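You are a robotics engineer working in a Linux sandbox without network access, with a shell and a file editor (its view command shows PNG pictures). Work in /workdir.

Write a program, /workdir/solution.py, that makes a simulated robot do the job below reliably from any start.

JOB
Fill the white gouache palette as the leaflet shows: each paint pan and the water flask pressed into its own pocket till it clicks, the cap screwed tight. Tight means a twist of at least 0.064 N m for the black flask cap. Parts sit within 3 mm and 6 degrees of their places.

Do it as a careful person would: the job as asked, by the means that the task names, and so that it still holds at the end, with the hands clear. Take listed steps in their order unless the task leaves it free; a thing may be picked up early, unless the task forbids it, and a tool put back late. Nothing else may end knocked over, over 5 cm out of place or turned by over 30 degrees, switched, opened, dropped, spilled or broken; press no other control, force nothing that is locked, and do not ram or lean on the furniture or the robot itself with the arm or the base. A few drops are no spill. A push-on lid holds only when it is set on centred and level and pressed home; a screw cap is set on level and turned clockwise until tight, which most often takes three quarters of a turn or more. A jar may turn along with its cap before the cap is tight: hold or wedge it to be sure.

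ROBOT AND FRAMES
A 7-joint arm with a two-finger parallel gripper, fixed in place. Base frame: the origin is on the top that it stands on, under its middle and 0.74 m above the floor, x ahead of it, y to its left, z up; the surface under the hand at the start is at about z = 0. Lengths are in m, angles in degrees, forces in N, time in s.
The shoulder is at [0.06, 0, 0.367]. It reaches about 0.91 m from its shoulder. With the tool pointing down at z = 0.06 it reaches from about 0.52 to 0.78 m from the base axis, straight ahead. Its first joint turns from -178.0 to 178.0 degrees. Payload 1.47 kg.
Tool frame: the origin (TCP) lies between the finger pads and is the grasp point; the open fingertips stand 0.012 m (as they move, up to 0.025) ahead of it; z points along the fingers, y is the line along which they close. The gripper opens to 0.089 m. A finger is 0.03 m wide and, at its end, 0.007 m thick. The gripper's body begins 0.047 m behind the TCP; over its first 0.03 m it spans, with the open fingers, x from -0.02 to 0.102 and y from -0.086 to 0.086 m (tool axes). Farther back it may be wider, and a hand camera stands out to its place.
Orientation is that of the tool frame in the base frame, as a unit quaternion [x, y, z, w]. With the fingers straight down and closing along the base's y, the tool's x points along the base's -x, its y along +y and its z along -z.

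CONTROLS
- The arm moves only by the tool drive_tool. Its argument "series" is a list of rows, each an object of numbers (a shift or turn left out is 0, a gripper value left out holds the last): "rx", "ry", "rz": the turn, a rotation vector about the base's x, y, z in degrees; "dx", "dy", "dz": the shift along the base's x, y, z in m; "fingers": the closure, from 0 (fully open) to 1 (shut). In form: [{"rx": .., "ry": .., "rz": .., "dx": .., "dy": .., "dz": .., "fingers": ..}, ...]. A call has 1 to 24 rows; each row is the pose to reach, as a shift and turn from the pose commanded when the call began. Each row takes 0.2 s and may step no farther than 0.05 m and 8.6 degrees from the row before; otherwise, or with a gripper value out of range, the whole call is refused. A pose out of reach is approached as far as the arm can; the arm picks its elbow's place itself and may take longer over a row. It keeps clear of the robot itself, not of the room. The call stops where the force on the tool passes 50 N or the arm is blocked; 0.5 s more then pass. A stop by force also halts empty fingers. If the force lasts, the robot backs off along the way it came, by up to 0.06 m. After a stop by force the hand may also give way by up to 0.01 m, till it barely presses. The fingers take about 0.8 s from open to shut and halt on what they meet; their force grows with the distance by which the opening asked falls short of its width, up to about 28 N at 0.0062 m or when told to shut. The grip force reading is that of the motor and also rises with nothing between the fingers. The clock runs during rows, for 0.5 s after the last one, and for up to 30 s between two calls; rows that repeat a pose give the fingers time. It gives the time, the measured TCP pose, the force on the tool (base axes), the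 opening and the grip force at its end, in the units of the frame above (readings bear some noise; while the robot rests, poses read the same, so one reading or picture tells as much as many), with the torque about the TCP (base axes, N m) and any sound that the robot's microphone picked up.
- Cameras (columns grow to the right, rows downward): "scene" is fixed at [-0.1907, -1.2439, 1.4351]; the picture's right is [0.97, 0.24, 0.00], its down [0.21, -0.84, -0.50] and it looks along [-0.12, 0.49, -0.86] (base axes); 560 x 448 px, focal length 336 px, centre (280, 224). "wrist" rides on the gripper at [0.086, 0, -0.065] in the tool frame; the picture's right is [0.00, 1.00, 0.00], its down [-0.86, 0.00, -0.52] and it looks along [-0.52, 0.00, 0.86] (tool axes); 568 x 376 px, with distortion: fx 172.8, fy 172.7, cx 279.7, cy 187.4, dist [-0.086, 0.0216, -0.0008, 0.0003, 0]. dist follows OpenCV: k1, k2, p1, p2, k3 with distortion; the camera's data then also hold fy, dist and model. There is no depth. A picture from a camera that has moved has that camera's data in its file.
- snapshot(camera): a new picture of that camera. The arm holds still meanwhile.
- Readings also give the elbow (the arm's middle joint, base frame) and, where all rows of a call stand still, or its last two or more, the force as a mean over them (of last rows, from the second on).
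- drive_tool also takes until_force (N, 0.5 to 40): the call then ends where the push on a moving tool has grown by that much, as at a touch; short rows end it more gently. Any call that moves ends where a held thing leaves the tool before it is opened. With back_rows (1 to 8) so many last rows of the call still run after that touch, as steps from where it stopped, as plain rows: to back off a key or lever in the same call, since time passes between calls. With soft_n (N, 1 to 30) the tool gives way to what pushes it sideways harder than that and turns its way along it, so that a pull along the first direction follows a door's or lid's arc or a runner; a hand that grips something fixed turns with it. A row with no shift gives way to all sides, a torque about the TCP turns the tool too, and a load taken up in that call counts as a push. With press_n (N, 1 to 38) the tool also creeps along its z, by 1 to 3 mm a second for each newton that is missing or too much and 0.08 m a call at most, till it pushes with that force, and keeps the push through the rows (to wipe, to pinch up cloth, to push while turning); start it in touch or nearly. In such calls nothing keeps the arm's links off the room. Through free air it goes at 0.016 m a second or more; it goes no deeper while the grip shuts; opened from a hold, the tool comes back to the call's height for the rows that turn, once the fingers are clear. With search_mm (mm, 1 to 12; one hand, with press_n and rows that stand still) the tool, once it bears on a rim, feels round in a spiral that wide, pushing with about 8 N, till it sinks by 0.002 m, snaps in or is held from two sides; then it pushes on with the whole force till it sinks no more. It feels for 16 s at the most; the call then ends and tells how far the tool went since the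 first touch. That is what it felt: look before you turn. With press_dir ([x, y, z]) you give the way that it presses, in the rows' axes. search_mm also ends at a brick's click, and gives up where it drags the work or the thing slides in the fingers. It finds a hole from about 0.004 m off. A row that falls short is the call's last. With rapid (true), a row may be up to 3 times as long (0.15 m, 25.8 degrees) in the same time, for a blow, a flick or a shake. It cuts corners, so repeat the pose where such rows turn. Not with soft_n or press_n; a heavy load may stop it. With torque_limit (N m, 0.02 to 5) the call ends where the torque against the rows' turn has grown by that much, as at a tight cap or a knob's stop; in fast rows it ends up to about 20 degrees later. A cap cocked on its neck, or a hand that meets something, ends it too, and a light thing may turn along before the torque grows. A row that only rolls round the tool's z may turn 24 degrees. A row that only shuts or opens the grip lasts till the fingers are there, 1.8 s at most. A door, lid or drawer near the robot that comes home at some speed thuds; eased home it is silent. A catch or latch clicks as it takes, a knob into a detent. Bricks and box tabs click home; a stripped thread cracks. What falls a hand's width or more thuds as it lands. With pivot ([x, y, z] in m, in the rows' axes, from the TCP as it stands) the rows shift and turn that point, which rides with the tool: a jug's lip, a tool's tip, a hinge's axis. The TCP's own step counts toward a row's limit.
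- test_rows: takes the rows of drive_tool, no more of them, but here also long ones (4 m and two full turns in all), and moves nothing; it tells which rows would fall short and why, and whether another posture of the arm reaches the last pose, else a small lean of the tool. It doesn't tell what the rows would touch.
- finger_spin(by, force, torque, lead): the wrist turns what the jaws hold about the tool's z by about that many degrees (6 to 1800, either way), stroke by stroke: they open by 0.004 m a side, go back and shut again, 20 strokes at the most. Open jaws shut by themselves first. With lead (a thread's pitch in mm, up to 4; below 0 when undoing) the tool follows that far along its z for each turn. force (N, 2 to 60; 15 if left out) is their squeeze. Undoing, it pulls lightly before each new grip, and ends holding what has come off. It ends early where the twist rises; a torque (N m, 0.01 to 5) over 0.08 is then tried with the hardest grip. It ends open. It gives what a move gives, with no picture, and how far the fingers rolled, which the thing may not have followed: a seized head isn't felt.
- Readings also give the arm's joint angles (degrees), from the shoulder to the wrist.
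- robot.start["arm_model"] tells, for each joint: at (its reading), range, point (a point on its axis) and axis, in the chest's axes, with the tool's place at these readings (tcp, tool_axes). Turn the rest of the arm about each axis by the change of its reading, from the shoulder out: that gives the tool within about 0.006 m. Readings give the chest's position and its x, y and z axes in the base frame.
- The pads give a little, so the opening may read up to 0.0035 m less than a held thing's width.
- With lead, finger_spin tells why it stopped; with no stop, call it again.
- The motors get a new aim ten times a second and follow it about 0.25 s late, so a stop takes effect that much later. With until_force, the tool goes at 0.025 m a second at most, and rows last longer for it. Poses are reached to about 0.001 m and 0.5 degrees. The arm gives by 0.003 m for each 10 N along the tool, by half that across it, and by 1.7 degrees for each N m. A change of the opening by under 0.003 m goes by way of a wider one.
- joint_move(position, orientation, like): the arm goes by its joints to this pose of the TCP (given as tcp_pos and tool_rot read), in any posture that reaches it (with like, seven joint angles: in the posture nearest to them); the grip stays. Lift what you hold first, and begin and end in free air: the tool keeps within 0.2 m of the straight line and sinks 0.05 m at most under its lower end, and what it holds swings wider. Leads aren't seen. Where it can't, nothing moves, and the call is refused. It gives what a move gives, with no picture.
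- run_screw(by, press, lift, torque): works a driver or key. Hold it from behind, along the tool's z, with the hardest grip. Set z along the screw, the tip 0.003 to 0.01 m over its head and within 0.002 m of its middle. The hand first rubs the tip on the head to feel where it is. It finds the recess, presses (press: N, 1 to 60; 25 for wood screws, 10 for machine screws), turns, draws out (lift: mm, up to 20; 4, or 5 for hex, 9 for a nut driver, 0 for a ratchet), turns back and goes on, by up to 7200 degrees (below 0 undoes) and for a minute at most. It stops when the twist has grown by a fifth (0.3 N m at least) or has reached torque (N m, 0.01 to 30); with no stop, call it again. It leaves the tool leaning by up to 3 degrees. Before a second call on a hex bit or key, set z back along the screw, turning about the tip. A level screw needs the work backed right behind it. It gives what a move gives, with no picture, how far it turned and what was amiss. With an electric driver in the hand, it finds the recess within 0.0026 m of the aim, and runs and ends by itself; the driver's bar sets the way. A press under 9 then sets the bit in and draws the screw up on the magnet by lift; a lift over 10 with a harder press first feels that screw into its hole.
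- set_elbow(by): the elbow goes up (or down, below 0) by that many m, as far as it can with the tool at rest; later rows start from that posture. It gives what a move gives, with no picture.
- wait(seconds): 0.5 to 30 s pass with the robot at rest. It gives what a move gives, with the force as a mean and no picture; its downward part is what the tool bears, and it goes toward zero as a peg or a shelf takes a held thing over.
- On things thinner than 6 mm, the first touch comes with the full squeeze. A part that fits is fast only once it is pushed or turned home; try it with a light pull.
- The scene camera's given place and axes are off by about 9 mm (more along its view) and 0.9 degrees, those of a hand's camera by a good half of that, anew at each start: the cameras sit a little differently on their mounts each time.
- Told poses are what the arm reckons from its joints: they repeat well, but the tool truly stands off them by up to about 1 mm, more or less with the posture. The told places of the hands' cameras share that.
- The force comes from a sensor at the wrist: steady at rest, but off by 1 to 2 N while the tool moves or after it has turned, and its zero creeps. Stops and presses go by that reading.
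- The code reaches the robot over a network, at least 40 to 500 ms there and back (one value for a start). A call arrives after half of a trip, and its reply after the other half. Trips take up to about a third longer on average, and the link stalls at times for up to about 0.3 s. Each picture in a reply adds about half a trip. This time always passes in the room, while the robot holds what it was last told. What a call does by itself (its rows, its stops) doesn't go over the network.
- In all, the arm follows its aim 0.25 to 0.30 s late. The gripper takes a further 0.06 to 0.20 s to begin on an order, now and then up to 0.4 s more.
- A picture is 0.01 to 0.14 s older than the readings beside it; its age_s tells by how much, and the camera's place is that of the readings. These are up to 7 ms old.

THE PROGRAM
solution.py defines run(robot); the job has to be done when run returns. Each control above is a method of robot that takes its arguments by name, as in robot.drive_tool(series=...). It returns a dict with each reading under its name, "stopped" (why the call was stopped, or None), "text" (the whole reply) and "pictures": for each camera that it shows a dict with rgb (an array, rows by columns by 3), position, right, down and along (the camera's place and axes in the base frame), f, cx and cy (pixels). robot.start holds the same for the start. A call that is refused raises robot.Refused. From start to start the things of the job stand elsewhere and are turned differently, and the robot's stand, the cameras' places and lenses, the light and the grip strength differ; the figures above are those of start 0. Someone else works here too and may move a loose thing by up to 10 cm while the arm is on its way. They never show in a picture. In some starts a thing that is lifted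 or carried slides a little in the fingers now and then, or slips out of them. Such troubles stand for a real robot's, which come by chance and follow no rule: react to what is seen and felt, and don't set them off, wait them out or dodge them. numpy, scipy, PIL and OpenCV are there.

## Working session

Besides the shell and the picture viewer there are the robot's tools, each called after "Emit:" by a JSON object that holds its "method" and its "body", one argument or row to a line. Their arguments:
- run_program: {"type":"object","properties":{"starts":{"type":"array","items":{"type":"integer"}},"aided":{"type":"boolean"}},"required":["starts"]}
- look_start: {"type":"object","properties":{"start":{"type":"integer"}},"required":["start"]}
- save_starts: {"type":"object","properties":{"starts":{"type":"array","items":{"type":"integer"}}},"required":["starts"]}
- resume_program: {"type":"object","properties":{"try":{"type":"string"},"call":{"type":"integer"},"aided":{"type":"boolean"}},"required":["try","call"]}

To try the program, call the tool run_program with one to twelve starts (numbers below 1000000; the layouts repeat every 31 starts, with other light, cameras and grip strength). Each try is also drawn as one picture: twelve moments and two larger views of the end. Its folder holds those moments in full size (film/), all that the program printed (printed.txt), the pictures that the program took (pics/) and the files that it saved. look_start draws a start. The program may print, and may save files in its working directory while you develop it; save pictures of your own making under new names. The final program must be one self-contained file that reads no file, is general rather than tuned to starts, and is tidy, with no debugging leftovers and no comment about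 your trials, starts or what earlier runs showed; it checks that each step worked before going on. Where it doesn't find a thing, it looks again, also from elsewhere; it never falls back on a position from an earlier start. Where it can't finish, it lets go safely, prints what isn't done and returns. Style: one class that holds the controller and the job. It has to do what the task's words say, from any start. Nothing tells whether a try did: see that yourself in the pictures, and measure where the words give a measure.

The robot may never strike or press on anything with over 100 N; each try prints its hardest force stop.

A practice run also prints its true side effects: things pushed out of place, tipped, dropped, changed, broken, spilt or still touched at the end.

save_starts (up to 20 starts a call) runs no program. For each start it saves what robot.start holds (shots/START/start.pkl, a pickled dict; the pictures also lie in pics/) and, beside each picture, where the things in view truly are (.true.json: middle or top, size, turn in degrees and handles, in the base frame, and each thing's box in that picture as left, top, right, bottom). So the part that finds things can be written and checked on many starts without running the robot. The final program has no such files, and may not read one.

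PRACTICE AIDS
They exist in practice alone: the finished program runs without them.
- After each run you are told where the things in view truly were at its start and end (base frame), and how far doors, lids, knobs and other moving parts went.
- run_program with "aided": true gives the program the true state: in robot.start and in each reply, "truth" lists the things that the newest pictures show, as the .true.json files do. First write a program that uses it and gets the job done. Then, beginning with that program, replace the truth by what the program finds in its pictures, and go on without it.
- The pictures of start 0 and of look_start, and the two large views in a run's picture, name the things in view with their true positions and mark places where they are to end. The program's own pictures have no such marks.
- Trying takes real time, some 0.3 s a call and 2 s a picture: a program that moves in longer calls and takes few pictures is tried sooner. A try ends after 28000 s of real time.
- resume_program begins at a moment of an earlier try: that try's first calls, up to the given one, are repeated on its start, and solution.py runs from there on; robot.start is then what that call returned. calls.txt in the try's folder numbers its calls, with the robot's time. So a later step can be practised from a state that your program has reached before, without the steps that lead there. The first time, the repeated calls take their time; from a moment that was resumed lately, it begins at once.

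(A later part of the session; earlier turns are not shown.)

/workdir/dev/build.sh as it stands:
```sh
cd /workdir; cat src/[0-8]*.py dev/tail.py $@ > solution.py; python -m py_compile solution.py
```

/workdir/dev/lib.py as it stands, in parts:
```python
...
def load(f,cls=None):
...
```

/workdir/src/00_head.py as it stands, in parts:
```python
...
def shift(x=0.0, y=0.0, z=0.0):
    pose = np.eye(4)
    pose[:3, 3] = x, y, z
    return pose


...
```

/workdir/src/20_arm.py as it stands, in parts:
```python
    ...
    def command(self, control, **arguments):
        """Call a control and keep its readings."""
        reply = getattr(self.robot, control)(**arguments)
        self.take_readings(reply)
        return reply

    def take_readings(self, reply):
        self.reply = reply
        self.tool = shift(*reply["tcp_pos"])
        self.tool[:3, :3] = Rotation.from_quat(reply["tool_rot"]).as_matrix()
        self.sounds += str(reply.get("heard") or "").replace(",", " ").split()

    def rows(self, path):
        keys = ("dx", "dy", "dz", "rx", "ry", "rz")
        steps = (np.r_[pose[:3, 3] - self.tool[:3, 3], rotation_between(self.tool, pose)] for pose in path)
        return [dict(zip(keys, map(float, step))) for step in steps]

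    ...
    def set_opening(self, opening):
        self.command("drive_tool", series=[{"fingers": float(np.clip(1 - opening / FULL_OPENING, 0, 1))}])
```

```bash
cd /workdir && grep -v "  grip\|to seat\|to spot" runs/012_start0/printed.txt | head -150 | cut -c1-150; ls runs/012_start0 runs/012_start0/film
```

```text
[2] palette match 0.92 [ 0.333 -0.463] [ 0.02 -1.  ]
[6] palette match 0.82
[10] palette match 0.74
[13] palette match 0.87
[19] palette match 0.79
[19] palette fit [-0.02 -2.33 -0.51 -0.34 -3.33 -1.67 -0.27 -0.02  0.43  0.7 ] 752 1.0
[19] palette fit [ 0.   -0.   -0.   -0.34 -3.34 -1.69 -0.28 -0.02  0.43  0.7 ] 750 1.0
[63]    fit yellow 3 [0.69 0.82] [-308.   -9.   17.] 8
[63]    fit orange 3 [0.63 0.84] [196.   2.  16.] 0
[63]    fit red 3 [0.54 0.86] [-157.  -44.   16.] 0
[63]    fit blue 3 [0.61 0.82] [-276.   76.   19.] 13
[63]    fit green 3 [0.47 0.72] [250. -91.  16.] 0
[63]    fit brown 3 [0.46 0.82] [-352.  -51.    7.] 0
[63]    fit flask 3 [0.54 1.  ] [105. -98.  35.] 0
[63]    fit cap 3 [0.59 1.  ] [195. -92.  16.] 0
[63] yellow
[75]    fit blue 2 [0.66 1.  ] [-276.   75.   16.] 0
[75]    fit brown 2 [0.51 0.89] [-351.  -51.    7.] 0
[75]    fit yellow 2 [0.66 0.87] [-307.   -9.   16.] 0
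[85]    near yellow 0.78 0.99
[85]   shift [0.1 0.3 0. ]
[93]   TRUE in hand [-0.1 -0.1 -0.1] 0
[93] palette fit [-0.32 -0.48 -0.04 -0.23] 107 1.0
[93]   in hand expected [ 0.  0. -0.] 0.0 [0.1608] [0.62 0.97]
[93]   in hand near [-1.8 -0.   1.4] -0.4 [0.1753] [0.67 0.97]
[93]   in hand far [-2.4  0.   2. ] -1.0 [0.1765] [0.68 0.97]
[95]   lined up [-0.2  0.1  9.6] [-0.3 -0.5 -0.2]
[98]   heard snap
[98]   pushed [-0.3 -0.2 -0.1] [-0.3, -0.2, 1.0] ['snap']
[100]    near yellow 0.69 0.99
[100]   at yellow [0.3 0.1 0. ] [0.  0.  0.3]
[100] orange
[107]    fit orange 2 [0.72 0.97] [196.   3.  16.] 0
[112]    near orange 0.78 0.99
[112]   shift [-0.2  0.5  0. ]
[116] SETBACK the grip is 0.0 m wide
[119] orange
[123]    fit orange 2 [0.11 0.1 ] [180.   4.  39.] 126
[123]    fit orange 2 [0.69 0.92] [271.  57.  16.] 0
[131]    fit orange 2 [0.71 0.94] [271.  57.  16.] 0
[138]    near orange 0.74 0.86
[138]   shift [-0.6  0.5  0. ]
[148]   set down [ 0.0004 -0.0003  0.0011] [-0.2, 0.0, -0.2]
[150] orange
[159]    fit orange 2 [0.68 0.91] [  90. -210.    7.] 0
[164]    near orange 0.75 0.98
[164]   shift [-0.1  0.   0. ]
[171]   TRUE in hand [0.3 0.1 0.3] 0
[171] palette fit [-0.08  0.24  0.06 -0.28] 108 0.96
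[171]   in hand expected [-0.  0.  0.] 0.0 [0.1806] [0.69 1.  ]
[171]   in hand near [-1.3  0.   0.9] -1.7 [0.1868] [0.71 1.  ]
[171]   in hand far [-1.3 -0.   1. ] -1.7 [0.187] [0.71 1.  ]
[173]   lined up [-0.7  0.4  9.1] [-0.1  0.4 -0.3]
[177]   heard snap
[177]   pushed [-0.3  0.3  0.1] [0.2, -0.4, 0.1] ['snap']
[179]    near orange 0.73 0.99
[179]   at orange [-0.  0.  0.] [ 0.   0.  -0.9]
[179] red
[186]    fit red 2 [0.64 0.87] [-156.  -44.   16.] 0
[194]    near red 0.66 0.97
[194]   shift [-0.1 -0.5  0. ]
[204]   set down [0.0002 0.0003 0.0005] [0.0, 0.2, 0.4]
[207] red
[212]    fit red 2 [0.66 0.93] [ -60. -179.    7.] 0
[216]    near red 0.71 1.0
[216]   shift [-0.1  0.1  0. ]
[223]   TRUE in hand [0.2 0.2 1.7] 0
[223] palette fit [ 0.   -0.24 -0.03 -0.26] 106 1.0
[223]   in hand expected [ 0.  0. -0.] 0.0 [0.1362] [0.52 0.97]
[223]   in hand near [-1.5 -0.   2.3] -1.2 [0.1803] [0.68 0.99]
[223]   in hand far [-2.6  0.   3.5] -1.3 [0.1821] [0.69 0.99]
[225]   lined up [ 0.7 -0.2  9.2] [-0.2  0.2  0.1]
[228]   heard snap
[228]   pushed [-0.4 -0.1  1.7] [-0.1, 0.2, 0.7] ['snap']
[230]    near red 0.7 1.0
[230]   at red [0.3 0.5 0. ] [0.  0.  0.7]
[230] blue
[236]    fit blue 2 [0.61 0.89] [-276.   76.   16.] 0
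[242]    near blue 0.71 1.0
[242]   shift [-0.6  0.2  0. ]
[250]   stopped drive_tool stopped in row 9: the held thing left the tool; the commanded pose is now the measured one
[250] SETBACK the arm was stopped on its way (stopped in row 9: the held thing left the tool; the commanded pose is now the measured one)
[252] blue
[256]    fit blue 2 [0.27 0.1 ] [-84.  10.  23.] 145
[256]    fit blue 1 [0.64 0.95] [-223.   70.   19.] 0
[261]    fit blue 2 [0.64 0.94] [-225.   70.   16.] 0
[265]    near blue 0.71 1.0
[265]   shift [-0.1  0.2  0. ]
[273]   TRUE in hand [-0.4 -1.   0.6] 0
[273] palette fit [-0.52  0.34  0.   -0.3 ] 99 0.99
[273]   in hand expected [ 0. -0. -0.] 0.0 [0.1579] [0.6 1. ]
[273]   in hand near [-2.  -0.   1.4] -1.0 [0.1786] [0.68 1.  ]
[273]   in hand far [-3.3 -0.   2.6] -1.9 [0.1799] [0.68 1.  ]
[275]   lined up [-0.1  0.2  9. ] [-0.5  0.2  0.4]
[278]   heard snap
[278]   pushed [-0.6 -0.4 -0. ] [-0.1, -0.5, 0.8] ['snap']
[281]    near blue 0.7 1.0
[281]   at blue [-0.  -0.3  0. ] [0.  0.  0.2]
[281] green
[288]    fit cap 2 [0.62 1.  ] [196. -92.  17.] 0
[288]    fit green 2 [0.63 0.91] [251. -91.  16.] 0
[298]    near green 0.67 0.92
[298]   shift [-0.2 -0.2  0. ]
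[311]   set down [ 0.0004 -0.0009  0.0002] [-0.1, -0.3, 0.3]
[313] green
[317]    fit green 2 [0.61 0.88] [ -30. -180.    8.] 2
[322]    near green 0.65 0.99
[322]   shift [ 0.4 -0.3  0. ]
[329]   TRUE in hand [-1.  -0.5  0.8] 2
[329] palette fit [ 0.28  0.02 -0.08 -0.35] 103 1.0
[329]   in hand expected [ 0.  0. -0.] 0.0 [0.1248] [0.5  0.88]
[329]   in hand near [-0.6  0.  -0.3] -0.7 [0.1531] [0.61 0.89]
[329]   in hand far [-4.4 -0.   3.8] -0.3 [0.1563] [0.62 0.9 ]
[331]   lined up [0.1 0.3 9.4] [-0.2 -0.2  0.1]
[334]   heard snap
[334]   pushed [-0.8 -0.8  0.5] [-0.1, -1.0, 0.4] ['snap']
[336]    near green 0.68 0.99
[336]   at green [0.1 0.2 0. ] [0.  0.  0.2]
[336] brown
[340] centring the arm
[356]    fit brown 2 [0.6 0.9] [-350.  -52.    7.] 0
[356] centring the arm
[375]    near brown 0.65 1.0
[375]   shift [0.4 0.3 0. ]
[384]   TRUE in hand [ 1.1 -0.4  2.7] 0
[384] palette fit [-0.   -0.26  0.04 -0.35] 73 0.96
[384]   in hand expected [-0.  0.  0.] 0.0 [-0.0037] [0.11 0.51]
[384]   in hand near [0.6 0.  3. ] -0.5 [0.1664] [0.64 0.97]
[384]   in hand far [-1.6  0.   5.4] -0.1 [0.1687] [0.64 0.98]
[386]   lined up [-0.2 -0.8  9.5] [-0.4 -0.6 -0.4]
[388]   heard snap
[388]   pushed [-0.4  0.8  2.9] [0.0, 1.1, 0.0] ['snap']
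[389]   heard pop
[390] SETBACK it did not click
[391] brown
[395]    fit brown 2 [0.64 0.92] [ 35. -22.  26.] 0
[401]    near brown 0.64 0.99
[401]   shift [-0.   0.2  0. ]
[405]   heard snap
[406]   heard pop
[408]   TRUE in hand [-0.1 -0.6  0.1] 0
[408] palette fit [ 0.24  0.33  0.07 -0.33] 71 0.93
[408]   in hand expected [ 0.  0. -0.] 0.0 [0.1516] [0.58 0.98]
[408]   in hand near [-1.6  0.   1.7] -2.0 [0.1675] [0.63 0.99]
[408]   in hand far [-2.7  0.   3.1] -1.2 [0.1692] [0.64 0.99]
[410]   lined up [-0.3  0.1  8.7] [-0.1  0.4  0.2]
[413]   heard snap
[413]   pushed [-0.2  0.   0.2] [0.1, 0.3, 0.4] ['snap']
[416]    near brown 0.67 1.0
[416]   at brown [0.1 0.6 0. ] [0. 0. 0.]
runs/012_start0:
calls.txt
film
film.png
pics
printed.txt
shots.pkl
solution.py

runs/012_start0/film:
00_0s.png
01_28s.png
02_58s.png
03_82s.png
04_107s.png
05_138s.png
06_177s.png
07_218s.png
08_273s.png
09_321s.png
10_399s.png
11_529s.png
```

View /workdir/runs/012_start0/film.png

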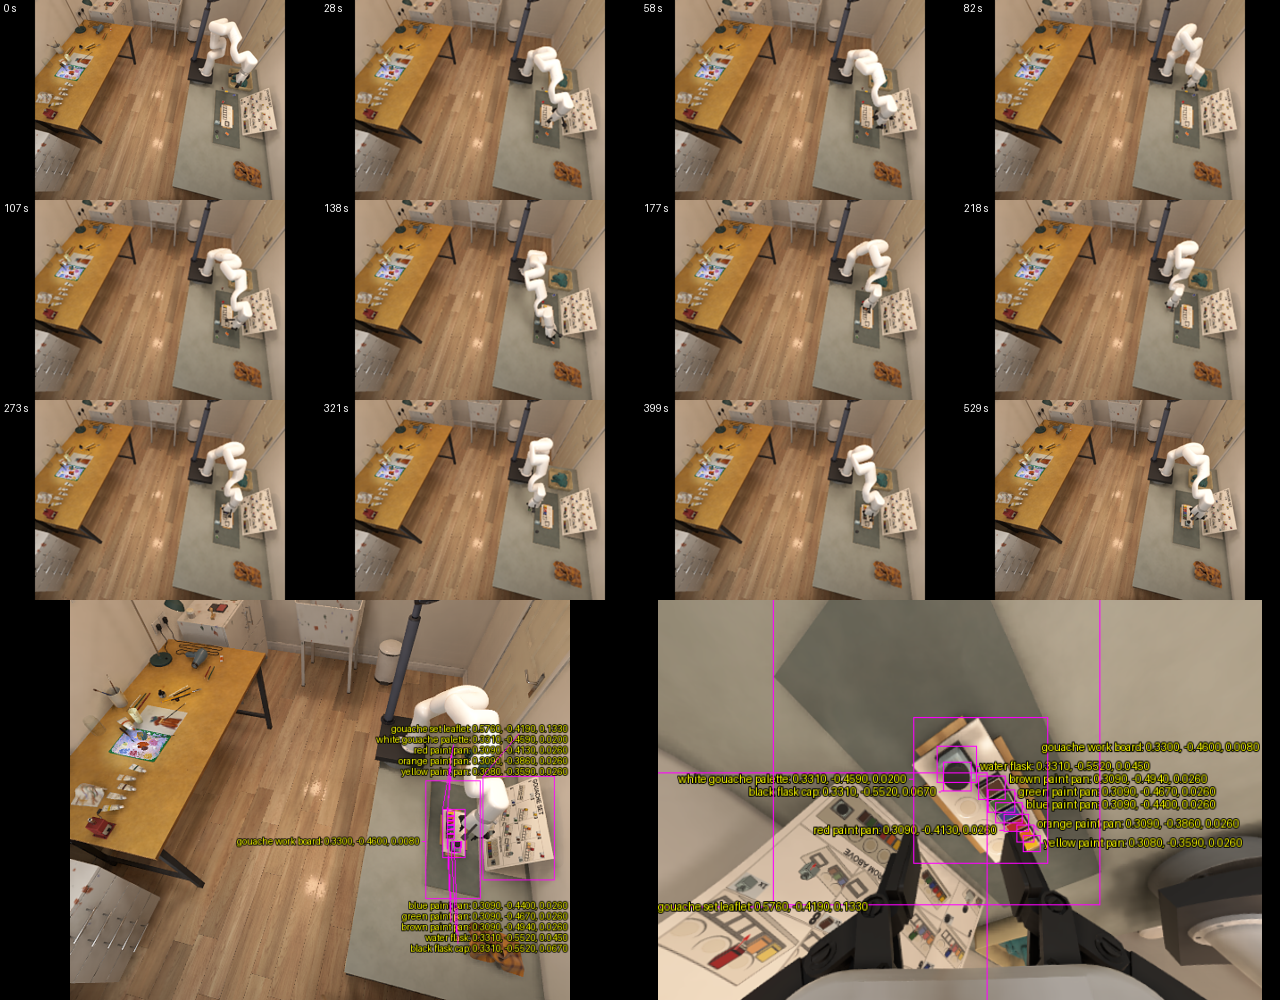

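```bash
cd /workdir && grep -rn "pop\|snap\b" runs/00*/printed.txt | cut -c1-260 | head -30; awk '$0 ~ /38[5-9]|390\./' runs/012_start0/calls.txt | head; tail -22 runs/012_start0/calls.txt | cut -c1-250; python - <<'EOF'
import pickle
d=pickle.load(open('/workdir/runs/012_start0/shots.pkl','rb'))
for s in d['shots'][-3:]:
    print(s['tag'],s['t'])
    for t in s['truth']: print('  ',t)
EOF
```

```text
runs/006_start0/printed.txt:5:touch p [0.3077, -0.3608, 0.0533] F [0.0, -0.5, -1.0] T [0.01, -0.02, 0.01] w 0.032 27.9 stop stopped in row 9: the force on the tool changed by as much as was asked; the commanded pose now lies on the row's line, as far along as 
runs/006_start0/printed.txt:16:pull p [0.3083, -0.3599, 0.0564] F [-0.2, -0.1, -0.2] T [0.01, -0.03, 0.0] w 0.032 27.5 stop None {'heard': 'pop'}
runs/006_start0/printed.txt:22:touch p [0.3079, -0.3868, 0.0516] F [-0.4, 0.7, -2.1] T [-0.06, 0.01, 0.0] w 0.032 27.6 stop stopped in row 10: the force on the tool changed by as much as was asked; the commanded pose now lies on the row's line, as far along as
runs/006_start0/printed.txt:33:pull p [0.3084, -0.3884, 0.0561] F [0.2, -0.2, -0.4] T [0.03, 0.03, 0.0] w 0.032 28.5 stop None {'heard': 'pop'}
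runs/006_start0/printed.txt:46:push p [0.3086, -0.4153, 0.0521] F [-2.8, -0.5, 0.4] T [0.04, -0.02, 0.01] w 0.032 27.5 stop stopped in row 8: the force on the tool changed by as much as was asked; the commanded pose now lies on the row's line, as far along as 
runs/006_start0/printed.txt:50:pull p [0.3106, -0.4147, 0.0561] F [-0.1, -0.2, 0.2] T [0.0, -0.01, -0.01] w 0.032 28.5 stop None {'heard': 'pop'}
runs/006_start0/printed.txt:58:search p [0.3081, -0.4403, 0.052] F [0.1, -0.3, 0.7] T [0.02, -0.05, 0.01] w 0.032 27.8 stop stopped in row 4: it sank and bears again, or is held from two sides; the commanded pose is now the measured one {'mean force': [-1.23, 
runs/006_start0/printed.txt:73:heard: snap
runs/006_start0/printed.txt:76:pull p [0.3078, -0.4401, 0.0558] F [-0.2, -0.3, -0.2] T [0.05, -0.03, 0.0] w 0.032 28.0 stop None {'heard': 'pop'}
runs/006_start0/printed.txt:85:push p [0.3298, -0.5516, 0.0687] F [0.7, -0.2, 0.3] T [-0.01, 0.14, 0.0] w 0.03 28.1 stop stopped in row 12: the force on the tool changed by as much as was asked; the commanded pose now lies on the row's line, as far along as th
runs/006_start0/printed.txt:93:pull p [0.3307, -0.552, 0.072] F [-1.1, 3.9, -0.7] T [0.08, 0.03, -0.06] w 0.03 27.3 stop None {'heard': 'pop'}
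311 385.6 s drive_tool
312 388.0 s drive_tool
313 389.3 s drive_tool
314 390.3 s drive_tool
363 444.3 s test_rows
364 447.1 s drive_tool
365 447.2 s snapshot
366 448.8 s test_rows
367 452.0 s drive_tool
368 453.1 s drive_tool
369 453.2 s snapshot
370 455.9 s drive_tool
371 457.7 s drive_tool
372 458.8 s drive_tool
373 458.9 s test_rows
374 460.9 s drive_tool
375 461.0 s snapshot
376 462.0 s drive_tool
377 462.9 s drive_tool
378 466.7 s drive_tool
379 525.1 s finger_spin
380 526.1 s drive_tool
381 527.2 s drive_tool
382 527.3 s snapshot
383 528.2 s drive_tool
384 529.3 s drive_tool
pick_up 453.1
   {'name': 'yellow paint pan', 'centre': [0.308, -0.359, 0.026], 'size': [0.02, 0.032, 0.014], 'yaw': 90.0, 'tilt': 0, 'foot_top_z': [0.019, 0.033]}
   {'name': 'orange paint pan', 'centre': [0.308, -0.386, 0.026], 'size': [0.02, 0.032, 0.014], 'yaw': 90.0, 'tilt': 0, 'foot_top_z': [0.019, 0.033]}
   {'name': 'red paint pan', 'centre': [0.309, -0.413, 0.026], 'size': [0.02, 0.032, 0.014], 'yaw': -89.0, 'tilt': 0, 'foot_top_z': [0.019, 0.033]}
   {'name': 'blue paint pan', 'centre': [0.309, -0.44, 0.026], 'size': [0.02, 0.032, 0.014], 'yaw': 90.0, 'tilt': 0, 'foot_top_z': [0.019, 0.033]}
   {'name': 'green paint pan', 'centre': [0.309, -0.467, 0.026], 'size': [0.02, 0.032, 0.014], 'yaw': -90.0, 'tilt': 0, 'foot_top_z': [0.019, 0.033]}
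   {'name': 'brown paint pan', 'centre': [0.309, -0.494, 0.026], 'size': [0.02, 0.032, 0.014], 'yaw': 90.0, 'tilt': 0, 'foot_top_z': [0.019, 0.033]}
   {'name': 'water flask', 'centre': [0.331, -0.551, 0.045], 'size': [0.04, 0.03, 0.052], 'yaw': -90.0, 'tilt': 0, 'foot_top_z': [0.019, 0.071]}
   {'name': 'black flask cap', 'centre': [0.238, -0.655, 0.017], 'size': [0.03, 0.03, 0.015], 'yaw': 166.0, 'tilt': 0, 'foot_top_z': [0.009, 0.024]}
   {'name': 'white gouache palette', 'centre': [0.331, -0.459, 0.02], 'size': [0.25, 0.11, 0.021], 'yaw': -90.0, 'tilt': 0, 'foot_top_z': [0.009, 0.03]}
   {'name': 'gouache work board', 'centre': [0.33, -0.46, 0.008], 'size': [0.62, 0.25, 0.015], 'yaw': -90.0, 'tilt': 0, 'foot_top_z': [0.0, 0.015]}
   {'name': 'gouache set leaflet', 'centre': [0.576, -0.419, 0.133], 'size': [0.42, 0.193, 0.265], 'yaw': -89.0, 'tilt': 0, 'foot_top_z': [0.0, 0.265]}
   {'name': 'checked neckerchief', 'centre': [0.492, -0.968, 0.021], 'corners': [[0.407, -1.026, 0.003], [0.621, -1.057, 0.001], [0.611, -0.944, 0.017], [0.411, -0.893, 0.009]], 'top_z': 0.058, 'own_corners': [[0.464, -1.006, 0.001], [0.391, -0.919, 0.004], [0.465, -0.906, 0.025], [0.621, -1.057, 0.001]], 'lies_open': 0.26}
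line_up 460.9
   {'name': 'yellow paint pan', 'centre': [0.308, -0.359, 0.026], 'size': [0.02, 0.032, 0.014], 'yaw': 90.0, 'tilt': 0, 'foot_top_z': [0.019, 0.033]}
   {'name': 'orange paint pan', 'centre': [0.308, -0.386, 0.026], 'size': [0.02, 0.032, 0.014], 'yaw': 90.0, 'tilt': 0, 'foot_top_z': [0.019, 0.033]}
   {'name': 'red paint pan', 'centre': [0.309, -0.413, 0.026], 'size': [0.02, 0.032, 0.014], 'yaw': -89.0, 'tilt': 0, 'foot_top_z': [0.019, 0.033]}
   {'name': 'blue paint pan', 'centre': [0.309, -0.44, 0.026], 'size': [0.02, 0.032, 0.014], 'yaw': 90.0, 'tilt': 0, 'foot_top_z': [0.019, 0.033]}
   {'name': 'green paint pan', 'centre': [0.309, -0.467, 0.026], 'size': [0.02, 0.032, 0.014], 'yaw': -90.0, 'tilt': 0, 'foot_top_z': [0.019, 0.033]}
   {'name': 'brown paint pan', 'centre': [0.309, -0.494, 0.026], 'size': [0.02, 0.032, 0.014], 'yaw': 90.0, 'tilt': 0, 'foot_top_z': [0.019, 0.033]}
   {'name': 'water flask', 'centre': [0.331, -0.551, 0.045], 'size': [0.04, 0.03, 0.052], 'yaw': -90.0, 'tilt': 0, 'foot_top_z': [0.019, 0.071]}
   {'name': 'black flask cap', 'centre': [0.332, -0.551, 0.09], 'size': [0.03, 0.03, 0.015], 'yaw': 175.0, 'tilt': 0, 'foot_top_z': [0.082, 0.098]}
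   {'name': 'white gouache palette', 'centre': [0.331, -0.459, 0.02], 'size': [0.25, 0.11, 0.021], 'yaw': -90.0, 'tilt': 0, 'foot_top_z': [0.009, 0.03]}
   {'name': 'gouache work board', 'centre': [0.33, -0.46, 0.008], 'size': [0.62, 0.25, 0.015], 'yaw': -90.0, 'tilt': 0, 'foot_top_z': [0.0, 0.015]}
   {'name': 'gouache set leaflet', 'centre': [0.576, -0.419, 0.133], 'size': [0.42, 0.193, 0.265], 'yaw': -89.0, 'tilt': 0, 'foot_top_z': [0.0, 0.265]}
screw_on 527.2
   {'name': 'yellow paint pan', 'centre': [0.308, -0.359, 0.026], 'size': [0.02, 0.032, 0.014], 'yaw': 90.0, 'tilt': 0, 'foot_top_z': [0.019, 0.033]}
   {'name': 'orange paint pan', 'centre': [0.309, -0.386, 0.026], 'size': [0.02, 0.032, 0.014], 'yaw': 90.0, 'tilt': 0, 'foot_top_z': [0.019, 0.033]}
   {'name': 'red paint pan', 'centre': [0.309, -0.413, 0.026], 'size': [0.02, 0.032, 0.014], 'yaw': -89.0, 'tilt': 0, 'foot_top_z': [0.019, 0.033]}
   {'name': 'blue paint pan', 'centre': [0.309, -0.44, 0.026], 'size': [0.02, 0.032, 0.014], 'yaw': 90.0, 'tilt': 0, 'foot_top_z': [0.019, 0.033]}
   {'name': 'green paint pan', 'centre': [0.309, -0.467, 0.026], 'size': [0.02, 0.032, 0.014], 'yaw': -90.0, 'tilt': 0, 'foot_top_z': [0.019, 0.033]}
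   {'name': 'brown paint pan', 'centre': [0.309, -0.494, 0.026], 'size': [0.02, 0.032, 0.014], 'yaw': 90.0, 'tilt': 0, 'foot_top_z': [0.019, 0.033]}
   {'name': 'water flask', 'centre': [0.331, -0.552, 0.045], 'size': [0.04, 0.03, 0.052], 'yaw': -89.0, 'tilt': 0, 'foot_top_z': [0.019, 0.071]}
   {'name': 'black flask cap', 'centre': [0.331, -0.552, 0.067], 'size': [0.03, 0.03, 0.015], 'yaw': 176.0, 'tilt': 0, 'foot_top_z': [0.059, 0.074]}
   {'name': 'white gouache palette', 'centre': [0.331, -0.459, 0.02], 'size': [0.25, 0.11, 0.021], 'yaw': -90.0, 'tilt': 0, 'foot_top_z': [0.009, 0.03]}
   {'name': 'gouache work board', 'centre': [0.33, -0.46, 0.008], 'size': [0.62, 0.25, 0.015], 'yaw': -90.0, 'tilt': 0, 'foot_top_z': [0.0, 0.015]}
   {'name': 'gouache set leaflet', 'centre': [0.576, -0.419, 0.133], 'size': [0.42, 0.193, 0.265], 'yaw': -89.0, 'tilt': 0, 'foot_top_z': [0.0, 0.265]}
```

```bash
cd /workdir && ls runs; sed -n 78,140p runs/006_start0/printed.txt | cut -c1-420; for r in runs/007* runs/008*; do echo $r; cut -c1-400 $r/printed.txt | head -40; done
```

```text
002_start1
004_start0
005_start0
006_start0
007_start0
008_start0
009_start1
009_start14
009_start22
009_start24
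010_start1
010_start10
010_start12
010_start13
010_start15
010_start16
010_start18
010_start2
010_start23
010_start9
011_start16
012_start0
grip water flask p [0.2321, -0.5654, 0.0575] F [0.6, -0.4, 0.0] T [0.03, 0.06, -0.01] w 0.03 27.9 stop None {'mean force': [0.53, -0.35, 0.29]}
   truth [ 0.092 -0.     0.059] -90.0 1 {'foot_top_z': [0.033, 0.085]}
above p [0.33, -0.5519, 0.0823] F [-0.1, -0.1, -0.7] T [0.01, -0.01, 0.0] w 0.03 28.2 stop None {}
STOP stopped in row 9: the force on the tool changed by as much as was asked; the commanded pose now lies on the row's line, as far along as the tool got
touch p [0.3298, -0.5521, 0.0759] F [-0.3, 0.1, 0.2] T [0.01, 0.01, -0.01] w 0.03 27.7 stop stopped in row 9: the force on the tool changed by as much as was asked; the commanded pose now lies on the row's line, as far along as the tool got {'stopped in row 9': "the force on the tool changed by as much as was asked; the commanded pose now lies on the row's line, as far along as the tool got"}
   truth [ 0.092 -0.     0.052] -90.0 1 {'foot_top_z': [0.026, 0.079]}
STOP stopped in row 12: the force on the tool changed by as much as was asked; the commanded pose now lies on the row's line, as far along as the tool got
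push p [0.3298, -0.5516, 0.0687] F [0.7, -0.2, 0.3] T [-0.01, 0.14, 0.0] w 0.03 28.1 stop stopped in row 12: the force on the tool changed by as much as was asked; the commanded pose now lies on the row's line, as far along as the tool got {'heard': 'snap', 'stopped in row 12': "the force on the tool changed by as much as was asked; the commanded pose now lies on the row's line, as far along as the tool got"}
STOP stopped in row 4: the force on the tool changed by as much as was asked; the commanded pose now lies on the row's line, as far along as the tool got
push p [0.3297, -0.5517, 0.0687] F [0.6, 0.2, 0.3] T [-0.04, 0.24, -0.09] w 0.03 28.1 stop stopped in row 4: the force on the tool changed by as much as was asked; the commanded pose now lies on the row's line, as far along as the tool got {'stopped in row 4': "the force on the tool changed by as much as was asked; the commanded pose now lies on the row's line, as far along as the tool got"}
STOP stopped in row 4: the force on the tool changed by as much as was asked; the commanded pose now lies on the row's line, as far along as the tool got
push p [0.3297, -0.5518, 0.0687] F [0.7, 0.2, 0.2] T [-0.05, 0.24, -0.05] w 0.03 27.8 stop stopped in row 4: the force on the tool changed by as much as was asked; the commanded pose now lies on the row's line, as far along as the tool got {'stopped in row 4': "the force on the tool changed by as much as was asked; the commanded pose now lies on the row's line, as far along as the tool got"}
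STOP stopped in row 4: the force on the tool changed by as much as was asked; the commanded pose now lies on the row's line, as far along as the tool got
push p [0.3297, -0.5518, 0.0687] F [0.5, 0.3, 0.2] T [-0.02, 0.19, -0.09] w 0.03 28.2 stop stopped in row 4: the force on the tool changed by as much as was asked; the commanded pose now lies on the row's line, as far along as the tool got {'stopped in row 4': "the force on the tool changed by as much as was asked; the commanded pose now lies on the row's line, as far along as the tool got"}
   truth [ 0.092 -0.     0.045] -90.0 0 {'foot_top_z': [0.019, 0.071]}
pull p [0.3307, -0.552, 0.072] F [-1.1, 3.9, -0.7] T [0.08, 0.03, -0.06] w 0.03 27.3 stop None {'heard': 'pop'}
   truth [ 0.091 -0.     0.046] -90.0 0 {'foot_top_z': [0.02, 0.072]}
grip black flask cap p [0.2388, -0.6553, 0.0385] F [-0.2, -0.3, -0.2] T [0.05, -0.02, 0.0] w 0.03 28.0 stop None {'mean force': [-0.12, -0.11, -0.23]}
   truth [0.092 0.001 0.084] -180.0 0 {'foot_top_z': [0.077, 0.092]}
above p [0.3309, -0.5529, 0.1068] F [0.1, -0.6, 0.0] T [0.08, 0.01, 0.0] w 0.03 28.0 stop None {}
STOP stopped in row 15: the force on the tool changed by as much as was asked; the commanded pose now lies on the row's line, as far along as the tool got
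touch p [0.3308, -0.5525, 0.0937] F [0.4, 0.4, 0.6] T [-0.02, 0.06, -0.01] w 0.03 28.3 stop stopped in row 15: the force on the tool changed by as much as was asked; the commanded pose now lies on the row's line, as far along as the tool got {'stopped in row 15': "the force on the tool changed by as much as was asked; the commanded pose now lies on the row's line, as far along as the tool got"}
   truth [0.092 0.001 0.072] -180.0 0 {'foot_top_z': [0.064, 0.079]}
spin p [0.3308, -0.5511, 0.0895] F [-0.1, 0.1, -0.2] T [-0.01, -0.02, -0.01] w 0.0452 0.0 stop the twist at the wrist rose to the torque asked for {'mean force': [-0.15, 0.06, -0.19], 'fingers rolled': 701.0, 'strokes': 7}
t: 185.9
tcp_pos: [0.3308, -0.5511, 0.0895]
tool_rot: [0.728, -0.686, 0.008, -0.003]
force: [-0.1, 0.1, -0.2]
mean force: [-0.15, 0.06, -0.19]
wrist_torque: [-0.01, -0.02, -0.01]
gripper_width: 0.0452
grip_force: 0.0
joint angles: [-53.6, 46.4, -12.5, 91.5, 14.3, 42.9, 13.8]
elbow: [0.1979, -0.2062, 0.5319]
chest position: [-0.0, -0.0, 0.3668]
chest axes: [[1.0, 0.0, 0.0], [0.0, 1.0, 0.0], [0.0, 0.0, 1.0]]
fingers rolled: 701.0
strokes: 7
stopped: the twist at the wrist rose to the torque asked for
   truth [0.091 0.001 0.067] -177.0 0 {'foot_top_z': [0.059, 0.074]}
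runs/007_start0
{'name': 'black flask cap', 'centre': [0.331, -0.551, 0.067], 'size': [0.03, 0.03, 0.015], 'yaw': -177.0, 'tilt': 0, 'foot_top_z': [0.059, 0.074]} {'name': 'water flask', 'centre': [0.331, -0.551, 0.045], 'size': [0.04, 0.03, 0.052], 'yaw': -89.0, 'tilt': 0, 'foot_top_z': [0.019, 0.071]}
open p [0.331, -0.5511, 0.0895] F [-0.2, 0.0, -0.3] T [-0.01, -0.03, -0.01] w 0.0452 0.1 stop None {'mean force': [-0.1, 0.11, -0.17]}
grip p [0.3309, -0.5511, 0.0896] F [-0.4, 0.1, 0.0] T [-0.03, -0.04, -0.01] w 0.03 28.0 stop None {'mean force': [-0.37, 0.1, 0.08]}
0 90.8 [-0.04, 0.02, 0.07] [-0.7, -0.1, -0.2] None None [(179.0, 0.067), (-92.0, 0.045)]
1 87.9 [-0.06, 0.0, 0.25] [-0.3, -0.1, -0.3] None None 
2 85.1 [-0.02, 0.0, 0.22] [-0.5, 0.1, -0.2] None None 
3 81.9 [-0.08, 0.0, 0.17] [-0.5, 0.2, 0.0] None None [(178.0, 0.067), (-92.0, 0.045)]
4 78.9 [-0.08, 0.02, 0.15] [-1.0, 0.3, 0.1] None None 
5 76.0 [-0.05, 0.1, 0.2] [-2.5, 0.1, 0.3] None None 
6 73.0 [-0.05, -0.05, 0.2] [-0.4, 1.1, 0.0] None None [(178.0, 0.067), (-92.0, 0.045)]
7 70.0 [-0.04, -0.06, 0.29] [-0.5, 1.0, -0.1] None None 
8 67.2 [-0.08, -0.05, 0.32] [-0.9, 0.0, -0.5] None None 
9 64.3 [-0.06, -0.05, 0.3] [-0.6, 0.6, -0.1] None None [(178.0, 0.067), (-92.0, 0.045)]
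10 61.1 [-0.05, -0.04, 0.35] [-0.6, 0.1, -0.2] None None 
11 58.1 [-0.05, -0.11, 0.36] [-0.6, 0.8, -0.2] None None 
12 55.1 [-0.09, -0.08, 0.32] [-1.3, 0.4, -0.5] None None [(178.0, 0.067), (-92.0, 0.045)]
13 51.8 [-0.05, -0.13, 0.25] [-0.6, 0.9, -0.3] None None 
14 48.7 [-0.04, -0.07, 0.23] [-0.8, 0.0, -0.2] None None 
15 46.0 [-0.05, -0.1, 0.18] [-0.9, 0.2, -0.4] None None [(178.0, 0.067), (-92.0, 0.045)]
16 37.7 [-0.07, -0.16, 0.2] [-0.5, 0.7, -0.2] None None 
17 30.0 [-0.08, -0.09, 0.33] [-1.6, 0.7, -0.4] None None 
18 21.9 [-0.07, -0.18, 0.34] [-0.2, 0.9, -0.4] None None [(178.0, 0.067), (-92.0, 0.045)]
19 13.8 [-0.07, -0.17, 0.25] [-1.5, 0.7, -0.7] None None 
20 6.1 [-0.06, -0.16, 0.19] [-1.3, 0.4, -0.8] None None 
21 -1.9 [-0.06, -0.22, 0.26] [-1.3, 0.3, -0.7] None None [(178.0, 0.067), (-92.0, 0.045)]
22 -10.0 [-0.1, -0.21, 0.36] [-2.0, 0.2, -0.6] None None 
23 -18.2 [-0.12, -0.28, 0.32] [-1.5, 0.0, -0.9] None None 
24 -26.2 [-0.11, -0.26, 0.18] [-2.2, 0.5, -0.9] None None [(178.0, 0.067), (-92.0, 0.045)]
25 -34.3 [-0.09, -0.27, 0.22] [-2.0, 0.4, -0.9] None None 
runs/008_start0
[-20.8, -20.5, -15.6, 150.2, -7.3, 50.0, -31.1]
[-5.7, -36.0, 5.9, 161.8, 4.1, 54.3, -3.5]
0.74 every row is in reach
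0.76 every row is in reach
0.77 every row is in reach
0.78 every row is in reach
0.79 would fall short: row 2, 3 (row 2: the arm is stretched; short by 0.005 m and 0.0 degrees; no clear posture reaches the last pose from here; it does with the tool turned by [0.0, -15.0, 0.0] degrees a
(20, 0.82) every row is in reach
(20, 0.85) every row is in reach
(20, 0.87) would fall short: row 2, 3 (row 2: the arm is stretched; short by 0.008 m and 0.0 degrees; no clear posture reaches the last pose from here)
(20, 0.89) would fall short: row 2, 3 (row 2: the arm is stretched; short by 0.028 m and 0.0 degrees; no clear posture reaches the last pose from here)
(30, 0.82) every row is in reach
(30, 0.85) every row is in reach
(30, 0.87) every row is in reach
(30, 0.89) would fall short: row 3 (row 3: the arm is stretched; short by 0.04 m and 0.0 degrees; no clear posture reaches the last pose from here)
(40, 0.82) every row is in reach
(40, 0.85) every row is in reach
(40, 0.87) every row is in reach
(40, 0.89) every row is in reach
('diag', 0.82) every row is in reach
('diag', 0.84) every row is in reach
('diag', 0.86) every row is in reach
('yaw', 120) every row is in reach
('yaw', 160) every row is in reach
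('yaw', 170) every row is in reach
('yaw', 180) every row is in reach
('yaw', 200) every row is in reach
('yaw', 230) every row is in reach
('near', 0, 0.14) would fall short: row 2, 3 (row 2: joint 2, 4 at its end (1 is at the shoulder); short by 0.029 m and 0.0 degrees; another posture of the arm reaches the last pose)
('near', 0, 0.17) would fall short: row 3 (row 3: joint 4 at its end (1 is at the shoulder); short by 0.098 m and 0.0 degrees; another posture of the arm reaches the last pose)
('near', 0, 0.2) every row is in reach
('near', 0, 0.23) every row is in reach
('near', 45, 0.14) would fall short: row 2, 3 (row 2: joint 2, 4 at its end (1 is at the shoulder); short by 0.029 m and 0.0 degrees; no clear posture reaches the last pose from here)
('near', 45, 0.17) would fall short: row 3 (row 3: joint 2, 4 at its end (1 is at the shoulder); short by 0.097 m and 1.0 degrees; no clear posture reaches the last pose from here; it does with the tool turned by [0.0, 
('near', 45, 0.2) would fall short: row 3 (row 3: the arm would meet the robot's body; short by 0.003 m and 0.0 degrees; no clear posture reaches the last pose from here; it does with the tool turned by [11.0, 11.0, 0.
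('near', 45, 0.23) every row is in reach
('near', 90, 0.14) would fall short: row 2, 3 (row 2: joint 2, 4 at its end (1 is at the shoulder); short by 0.029 m and 0.0 degrees; no clear posture reaches the last pose from here)
('near', 90, 0.17) would fall short: row 3 (row 3: joint 4 at its end (1 is at the shoulder); short by 0.098 m and 0.0 degrees; no clear posture reaches the last pose from here)
('near', 90, 0.2) would fall short: row 3 (row 3: the arm would meet the robot's body; short by 0.076 m and 0.0 degrees; no clear posture reaches the last pose from here)
('near', 90, 0.23) would fall short: row 3 (row 3: the arm would meet the robot's body; short by 0.076 m and 0.0 degrees; no clear posture reaches the last pose from here; it does with the tool turned by [-11.0, -11.0, 
```

```bash
cd /workdir && cat > dev/x1.py <<'EOF'

def run(robot):
    robot.start.setdefault('pictures',{})
    j=object.__new__(Dev); j.robot=robot; j.sounds=[]; j.take_readings(robot.start); j.held=None
    def log(tag):
        r=j.reply; print(tag,(j.tool[:3,3]*1e3).round(1),r.get('mean force',r['force']),r['wrist_torque'],r['gripper_width'],r.get('heard'),(r['stopped'] or '')[:50])
    log('start'); p0=j.tool.copy()
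    for z in [0.006,0.008,0.009,0.010,0.011,0.012,0.0125,0.013,0.0135,0.014,0.015,0.016,0.017,0.018]:
        g=shift(z=-z)@p0
        j.command('drive_tool',series=j.rows([g]*3)); log(f'down {z}')
        if j.reply['force'][2]>14: break
    j.command('drive_tool',series=[{}]*4,press_n=3.0); log('press3')
    r=j.command('finger_spin',by=720,force=20,torque=0.11,lead=3.0); log('spin'); print(r['fingers rolled'])
    j.set_opening(0); log('grip'); p0=j.tool.copy()
    for z in [0.0005,0.001,0.0015,0.002,0.003,0.004]:
        j.command('drive_tool',series=j.rows([shift(z=-z)@p0]*3)); log(f'down {z}')
    for z in [-0.002,0,0.0005,0.001,0.0015,0.002,0.0025,0.003,0.004,0.005]:
        j.command('drive_tool',series=j.rows([shift(z=z)@p0]*3)); log(f'up {z}')
    for z in [-0.003,-0.002,-0.001,0,0.0005,0.001,0.0015,0.002,0.003,0.004]:
        j.command('drive_tool',series=j.rows([shift(z=-z)@p0]*3)); log(f'down {z}')
    for z in [0,0.0005,0.001,0.0015,0.002,0.003]:
        j.command('drive_tool',series=j.rows([shift(x=z,z=-0.0005)@p0]*3)); log(f'side {z}')
    for z in [0,0.001,0.002,0.003,0.004]:
        j.command('drive_tool',series=j.rows([shift(z=-z)@p0]*3)); log(f'down {z}')
    for z in [0,0.0005,0.001,0.0015,0.002,0.003]:
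        j.command('drive_tool',series=j.rows([shift(y=z,z=-0.0005)@p0]*3)); log(f'sidey {z}')
    for z in [0,0.001,0.002,0.003,0.004]:
        j.command('drive_tool',series=j.rows([shift(z=-z)@p0]*3)); log(f'down {z}')
    j.set_opening(0.045); log('open')
EOF
sh dev/build.sh dev/x1.py
```

```text
(no output)
```

Emit:
{"method": "resume_program", "body": {
  "try": "012_start0",
  "call": 377,
  "aided": true
}}

```text
start 0: the program ran to its end; ended at 604 s after 65 calls; force stops 0; side effects: none; picture: runs/013_start0/film.png
truly, at the start (base frame, m): yellow paint pan middle [0.321, -0.153, 0.016], turned 95.0 degrees; orange paint pan middle [0.332, -0.656, 0.016], turned 58.0 degrees; red paint pan middle [0.286, -0.303, 0.016], turned -20.0 degrees; blue paint pan middle [0.405, -0.184, 0.016], turned 121.0 degrees; green paint pan middle [0.239, -0.71, 0.016], turned 14.0 degrees; brown paint pan middle [0.279, -0.109, 0.007], turned 11.0 degrees; water flask middle [0.232, -0.565, 0.035], turned -4.0 degrees; black flask cap middle [0.238, -0.655, 0.017], turned 166.0 degrees; white gouache palette middle [0.33, -0.46, 0.02], turned -90.0 degrees; gouache work board middle [0.33, -0.46, 0.008], turned -90.0 degrees; gouache set leaflet middle [0.576, -0.419, 0.133], turned -89.0 degrees
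truly, at the end (base frame, m): yellow paint pan middle [0.308, -0.359, 0.026], turned 90.0 degrees; orange paint pan middle [0.308, -0.386, 0.026], turned 89.0 degrees; red paint pan middle [0.308, -0.413, 0.026], turned -90.0 degrees; blue paint pan middle [0.308, -0.44, 0.026], turned 90.0 degrees; green paint pan middle [0.308, -0.467, 0.026], turned -90.0 degrees; brown paint pan middle [0.308, -0.494, 0.026], turned 90.0 degrees; water flask middle [0.33, -0.551, 0.045], turned -91.0 degrees; black flask cap middle [0.33, -0.551, 0.067], turned 175.0 degrees; white gouache palette middle [0.33, -0.459, 0.02], turned -90.0 degrees; gouache work board middle [0.33, -0.46, 0.008], turned -90.0 degrees; gouache set leaflet middle [0.576, -0.419, 0.133], turned -89.0 degrees
None 
down 0.0005 [ 330.6 -550.9   93. ] [0.72, 0.39, 0.83] [0.1, 0.15, -0.02] 0.0296 None 
down 0.001 [ 330.6 -551.3   92.2] [0.9, -0.28, 2.02] [0.06, 0.13, -0.02] 0.0296 None 
down 0.0015 [ 330.5 -551.6   91.6] [0.73, -0.15, 2.73] [0.11, 0.14, -0.01] 0.0296 None 
down 0.002 [ 330.2 -551.    91.6] [1.01, -0.7, 3.03] [0.07, 0.17, -0.02] 0.0296 None 
down 0.003 [ 330.3 -551.7   91.7] [0.56, 0.21, 5.8] [0.19, 0.26, -0.02] 0.0296 None 
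down 0.004 [ 330.6 -551.9   91.5] [-0.41, 0.71, 9.86] [0.16, 0.27, -0.02] 0.0296 None 
side 0 [ 330.7 -551.8   91.5] [0.4, -1.53, 7.57] [0.02, 0.2, -0.01] 0.0296 None 
side 0.0005 [ 330.8 -551.3   91.5] [0.65, -2.21, 5.95] [-0.02, 0.15, -0.04] 0.0296 None 
side 0.001 [ 331.  -550.8   91.2] [-0.19, -2.75, 4.63] [0.02, 0.21, -0.01] 0.0296 None 
side 0.0015 [ 331.2 -550.4   91.3] [-0.2, -2.45, 3.59] [-0.02, 0.2, 0.0] 0.0296 None 
side 0.002 [ 331.7 -550.1   91.8] [-0.64, -2.52, 1.8] [-0.04, 0.26, 0.01] 0.0296 None 
side 0.003 [ 332.7 -550.3   92.2] [-3.05, 0.28, 3.37] [0.15, 0.37, 0.03] 0.0296 None 
down 0 [ 332.2 -550.3   92.3] [-1.54, 0.63, 2.02] [0.09, 0.29, 0.02] 0.0296 None 
down 0.001 [ 332.  -550.7   92.3] [-0.67, 1.26, 1.81] [0.19, 0.26, 0.01] 0.0296 None 
down 0.002 [ 330.4 -552.    92.2] [1.07, 1.58, 2.44] [0.13, 0.16, 0.0] 0.0296 None 
down 0.003 [ 330.4 -551.9   91.4] [1.09, 0.34, 4.28] [-0.04, 0.13, 0.0] 0.0296 None 
down 0.004 [ 330.5 -552.3   91.3] [0.48, 1.81, 8.51] [0.08, 0.21, -0.02] 0.0296 None 
sidey 0 [ 330.6 -551.6   91.3] [0.87, -1.13, 6.14] [0.05, 0.2, -0.01] 0.0296 None 
sidey 0.0005 [ 330.8 -550.7   91.4] [1.54, -2.71, 3.11] [-0.1, 0.14, 0.01] 0.0296 None 
sidey 0.001 [ 330.5 -550.3   91.7] [2.75, -4.16, 1.22] [-0.14, 0.05, -0.01] 0.0296 None 
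sidey 0.0015 [ 330.7 -549.9   92.1] [2.84, -4.43, 0.78] [-0.16, -0.04, 0.07] 0.0296 None 
sidey 0.002 [ 331.2 -549.    92.5] [2.98, -4.28, 0.62] [-0.19, -0.02, 0.05] 0.0296 None 
sidey 0.003 [ 330.9 -548.3   92.8] [4.07, -5.27, 0.39] [-0.21, -0.06, 0.05] 0.0296 None 
down 0 [ 330.9 -548.8   92.8] [3.85, -2.25, 1.17] [-0.06, -0.07, 0.03] 0.0296 None 
down 0.001 [ 329.8 -550.7   92. ] [3.43, 0.14, 2.99] [0.04, -0.02, 0.03] 0.0296 None 
down 0.002 [ 329.4 -550.8   91.4] [2.74, -0.24, 3.66] [0.11, 0.08, 0.01] 0.0296 None 
down 0.003 [ 329.6 -551.7   91.1] [0.63, 1.53, 6.83] [0.15, 0.29, 0.02] 0.0296 None 
down 0.004 [ 330.1 -551.7   91. ] [-0.22, 1.91, 9.56] [0.17, 0.22, 0.02] 0.0296 None 
open [ 329.5 -551.8   91. ] [1.24, -0.33, 0.99] [0.06, 0.14, -0.01] 0.0449 None
```

```bash
cd /workdir && head -45 runs/013_start0/printed.txt | cut -c1-200
```

```text
start [ 331.8 -551.2  109.1] [0.1, 0.1, 0.3] [-0.01, 0.01, 0.0] 0.0296 None 
down 0.006 [ 331.7 -551.3  102.4] [0.04, -0.04, 0.18] [-0.01, 0.0, 0.0] 0.0296 None 
down 0.008 [ 331.4 -551.1  101.6] [0.14, -0.18, 0.14] [-0.01, -0.01, 0.0] 0.0296 None 
down 0.009 [ 331.6 -551.1  100.2] [0.12, -0.13, 0.18] [0.02, 0.03, 0.0] 0.0296 None 
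down 0.01 [ 331.5 -551.1   99.1] [0.07, -0.08, 0.08] [0.02, 0.01, 0.0] 0.0296 None 
[469]   heard pop
down 0.011 [ 332.9 -550.8   98. ] [-0.38, -0.36, 0.15] [0.03, 0.01, 0.0] 0.0296 pop 
down 0.012 [ 331.7 -551.    97.5] [0.43, -0.36, 1.02] [-0.02, -0.03, 0.0] 0.0296 None 
down 0.0125 [ 331.6 -551.6   96.7] [1.09, 0.2, 2.02] [0.0, -0.1, 0.0] 0.0296 None 
down 0.013 [ 331.6 -551.6   96.4] [0.41, 0.47, 2.62] [-0.01, -0.05, 0.0] 0.0296 None 
down 0.0135 [ 331.9 -551.6   96.4] [0.18, 0.61, 4.01] [-0.03, -0.05, -0.01] 0.0296 None 
down 0.014 [ 331.8 -552.    96.3] [-0.07, 0.24, 4.76] [0.01, -0.03, 0.0] 0.0296 None 
down 0.015 [ 331.2 -552.3   96.3] [-0.67, 0.66, 7.47] [-0.05, 0.02, -0.01] 0.0296 None 
down 0.016 [ 331.8 -551.9   96.3] [-2.21, 1.38, 12.17] [0.11, 0.01, -0.03] 0.0296 None 
down 0.017 [ 332.1 -552.1   96.1] [-2.92, 2.91, 17.79] [0.15, 0.09, -0.02] 0.0296 None 
press3 [ 332.  -551.    96.4] [-0.22, -2.2, 6.0] [-0.21, -0.03, 0.01] 0.0296 None 
[540]   stopped finger_spin the twist at the wrist rose to the torque asked for
spin [ 330.5 -551.1   92.9] [1.15, -0.31, 0.35] [0.03, 0.16, -0.02] 0.0449 None the twist at the wrist rose to the torque asked fo
672.0
grip [ 330.5 -551.1   93. ] [1.1, -0.21, 0.55] [0.03, 0.17, -0.02] 0.0296 None 
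down 0.0005 [ 330.5 -551.1   93. ] [1.17, -0.3, 0.66] [0.05, 0.17, -0.02] 0.0296 None 
down 0.001 [ 330.5 -551.3   92.6] [1.15, -0.17, 2.1] [0.07, 0.19, -0.02] 0.0296 None 
down 0.0015 [ 330.5 -551.4   91.6] [1.21, -0.01, 3.33] [0.08, 0.22, -0.02] 0.0296 None 
down 0.002 [ 330.4 -551.2   91.6] [1.35, -0.61, 4.07] [0.11, 0.21, -0.02] 0.0296 None 
down 0.003 [ 330.4 -551.2   91.6] [1.06, -0.11, 5.55] [0.13, 0.22, -0.02] 0.0296 None 
down 0.004 [ 330.8 -551.7   91.4] [0.23, 1.88, 10.14] [0.17, 0.26, -0.03] 0.0296 None 
up -0.002 [ 330.8 -551.7   91.4] [0.49, 1.15, 10.02] [0.13, 0.26, -0.05] 0.0296 None 
up 0 [ 330.7 -551.4   91.4] [1.29, -1.07, 7.4] [0.06, 0.23, -0.03] 0.0296 None 
up 0.0005 [ 330.5 -550.9   91.5] [1.81, -2.33, 4.27] [-0.05, 0.17, -0.06] 0.0296 None 
up 0.001 [ 330.4 -550.4   91.8] [2.28, -2.88, 0.51] [-0.11, 0.08, -0.08] 0.0296 None 
up 0.0015 [ 331.1 -550.    93.2] [2.9, -2.8, 0.05] [-0.11, 0.05, -0.09] 0.0296 None 
up 0.002 [ 330.2 -550.1   94.3] [3.61, -0.91, -0.01] [-0.05, -0.01, -0.07] 0.0296 None 
up 0.0025 [ 329.7 -552.1   96.6] [2.02, 0.11, -0.34] [0.09, 0.09, -0.05] 0.0296 None 
up 0.003 [ 330.  -551.1   96.8] [0.27, -0.53, 0.11] [0.04, 0.19, -0.05] 0.0296 None 
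up 0.004 [ 330.5 -550.8   96.7] [-0.7, -0.26, 0.53] [0.04, 0.22, -0.05] 0.0296 None 
up 0.005 [ 330.2 -550.8   97.6] [-0.89, 0.32, -0.26] [0.05, 0.25, 0.0] 0.0296 None 
down -0.003 [ 331.  -551.4   96.3] [-0.32, 0.25, 0.42] [0.01, 0.2, -0.04] 0.0296 None 
down -0.002 [ 330.6 -551.4   95.3] [0.72, -0.07, 0.11] [0.04, 0.18, -0.02] 0.0296 None 
down -0.001 [ 330.6 -551.2   94. ] [0.76, -0.26, 0.3] [0.06, 0.12, -0.02] 0.0296 None 
down 0 [ 330.6 -550.9   93. ] [0.65, 0.45, 0.89] [0.11, 0.13, -0.03] 0.0296 None 
down 0.0005 [ 330.6 -550.9   93. ] [0.72, 0.39, 0.83] [0.1, 0.15, -0.02] 0.0296 None 
down 0.001 [ 330.6 -551.3   92.2] [0.9, -0.28, 2.02] [0.06, 0.13, -0.02] 0.0296 None 
down 0.0015 [ 330.5 -551.6   91.6] [0.73, -0.15, 2.73] [0.11, 0.14, -0.01] 0.0296 None 
down 0.002 [ 330.2 -551.    91.6] [1.01, -0.7, 3.03] [0.07, 0.17, -0.02] 0.0296 None 
down 0.003 [ 330.3 -551.7   91.7] [0.56, 0.21, 5.8] [0.19, 0.26, -0.02] 0.0296 None 
```

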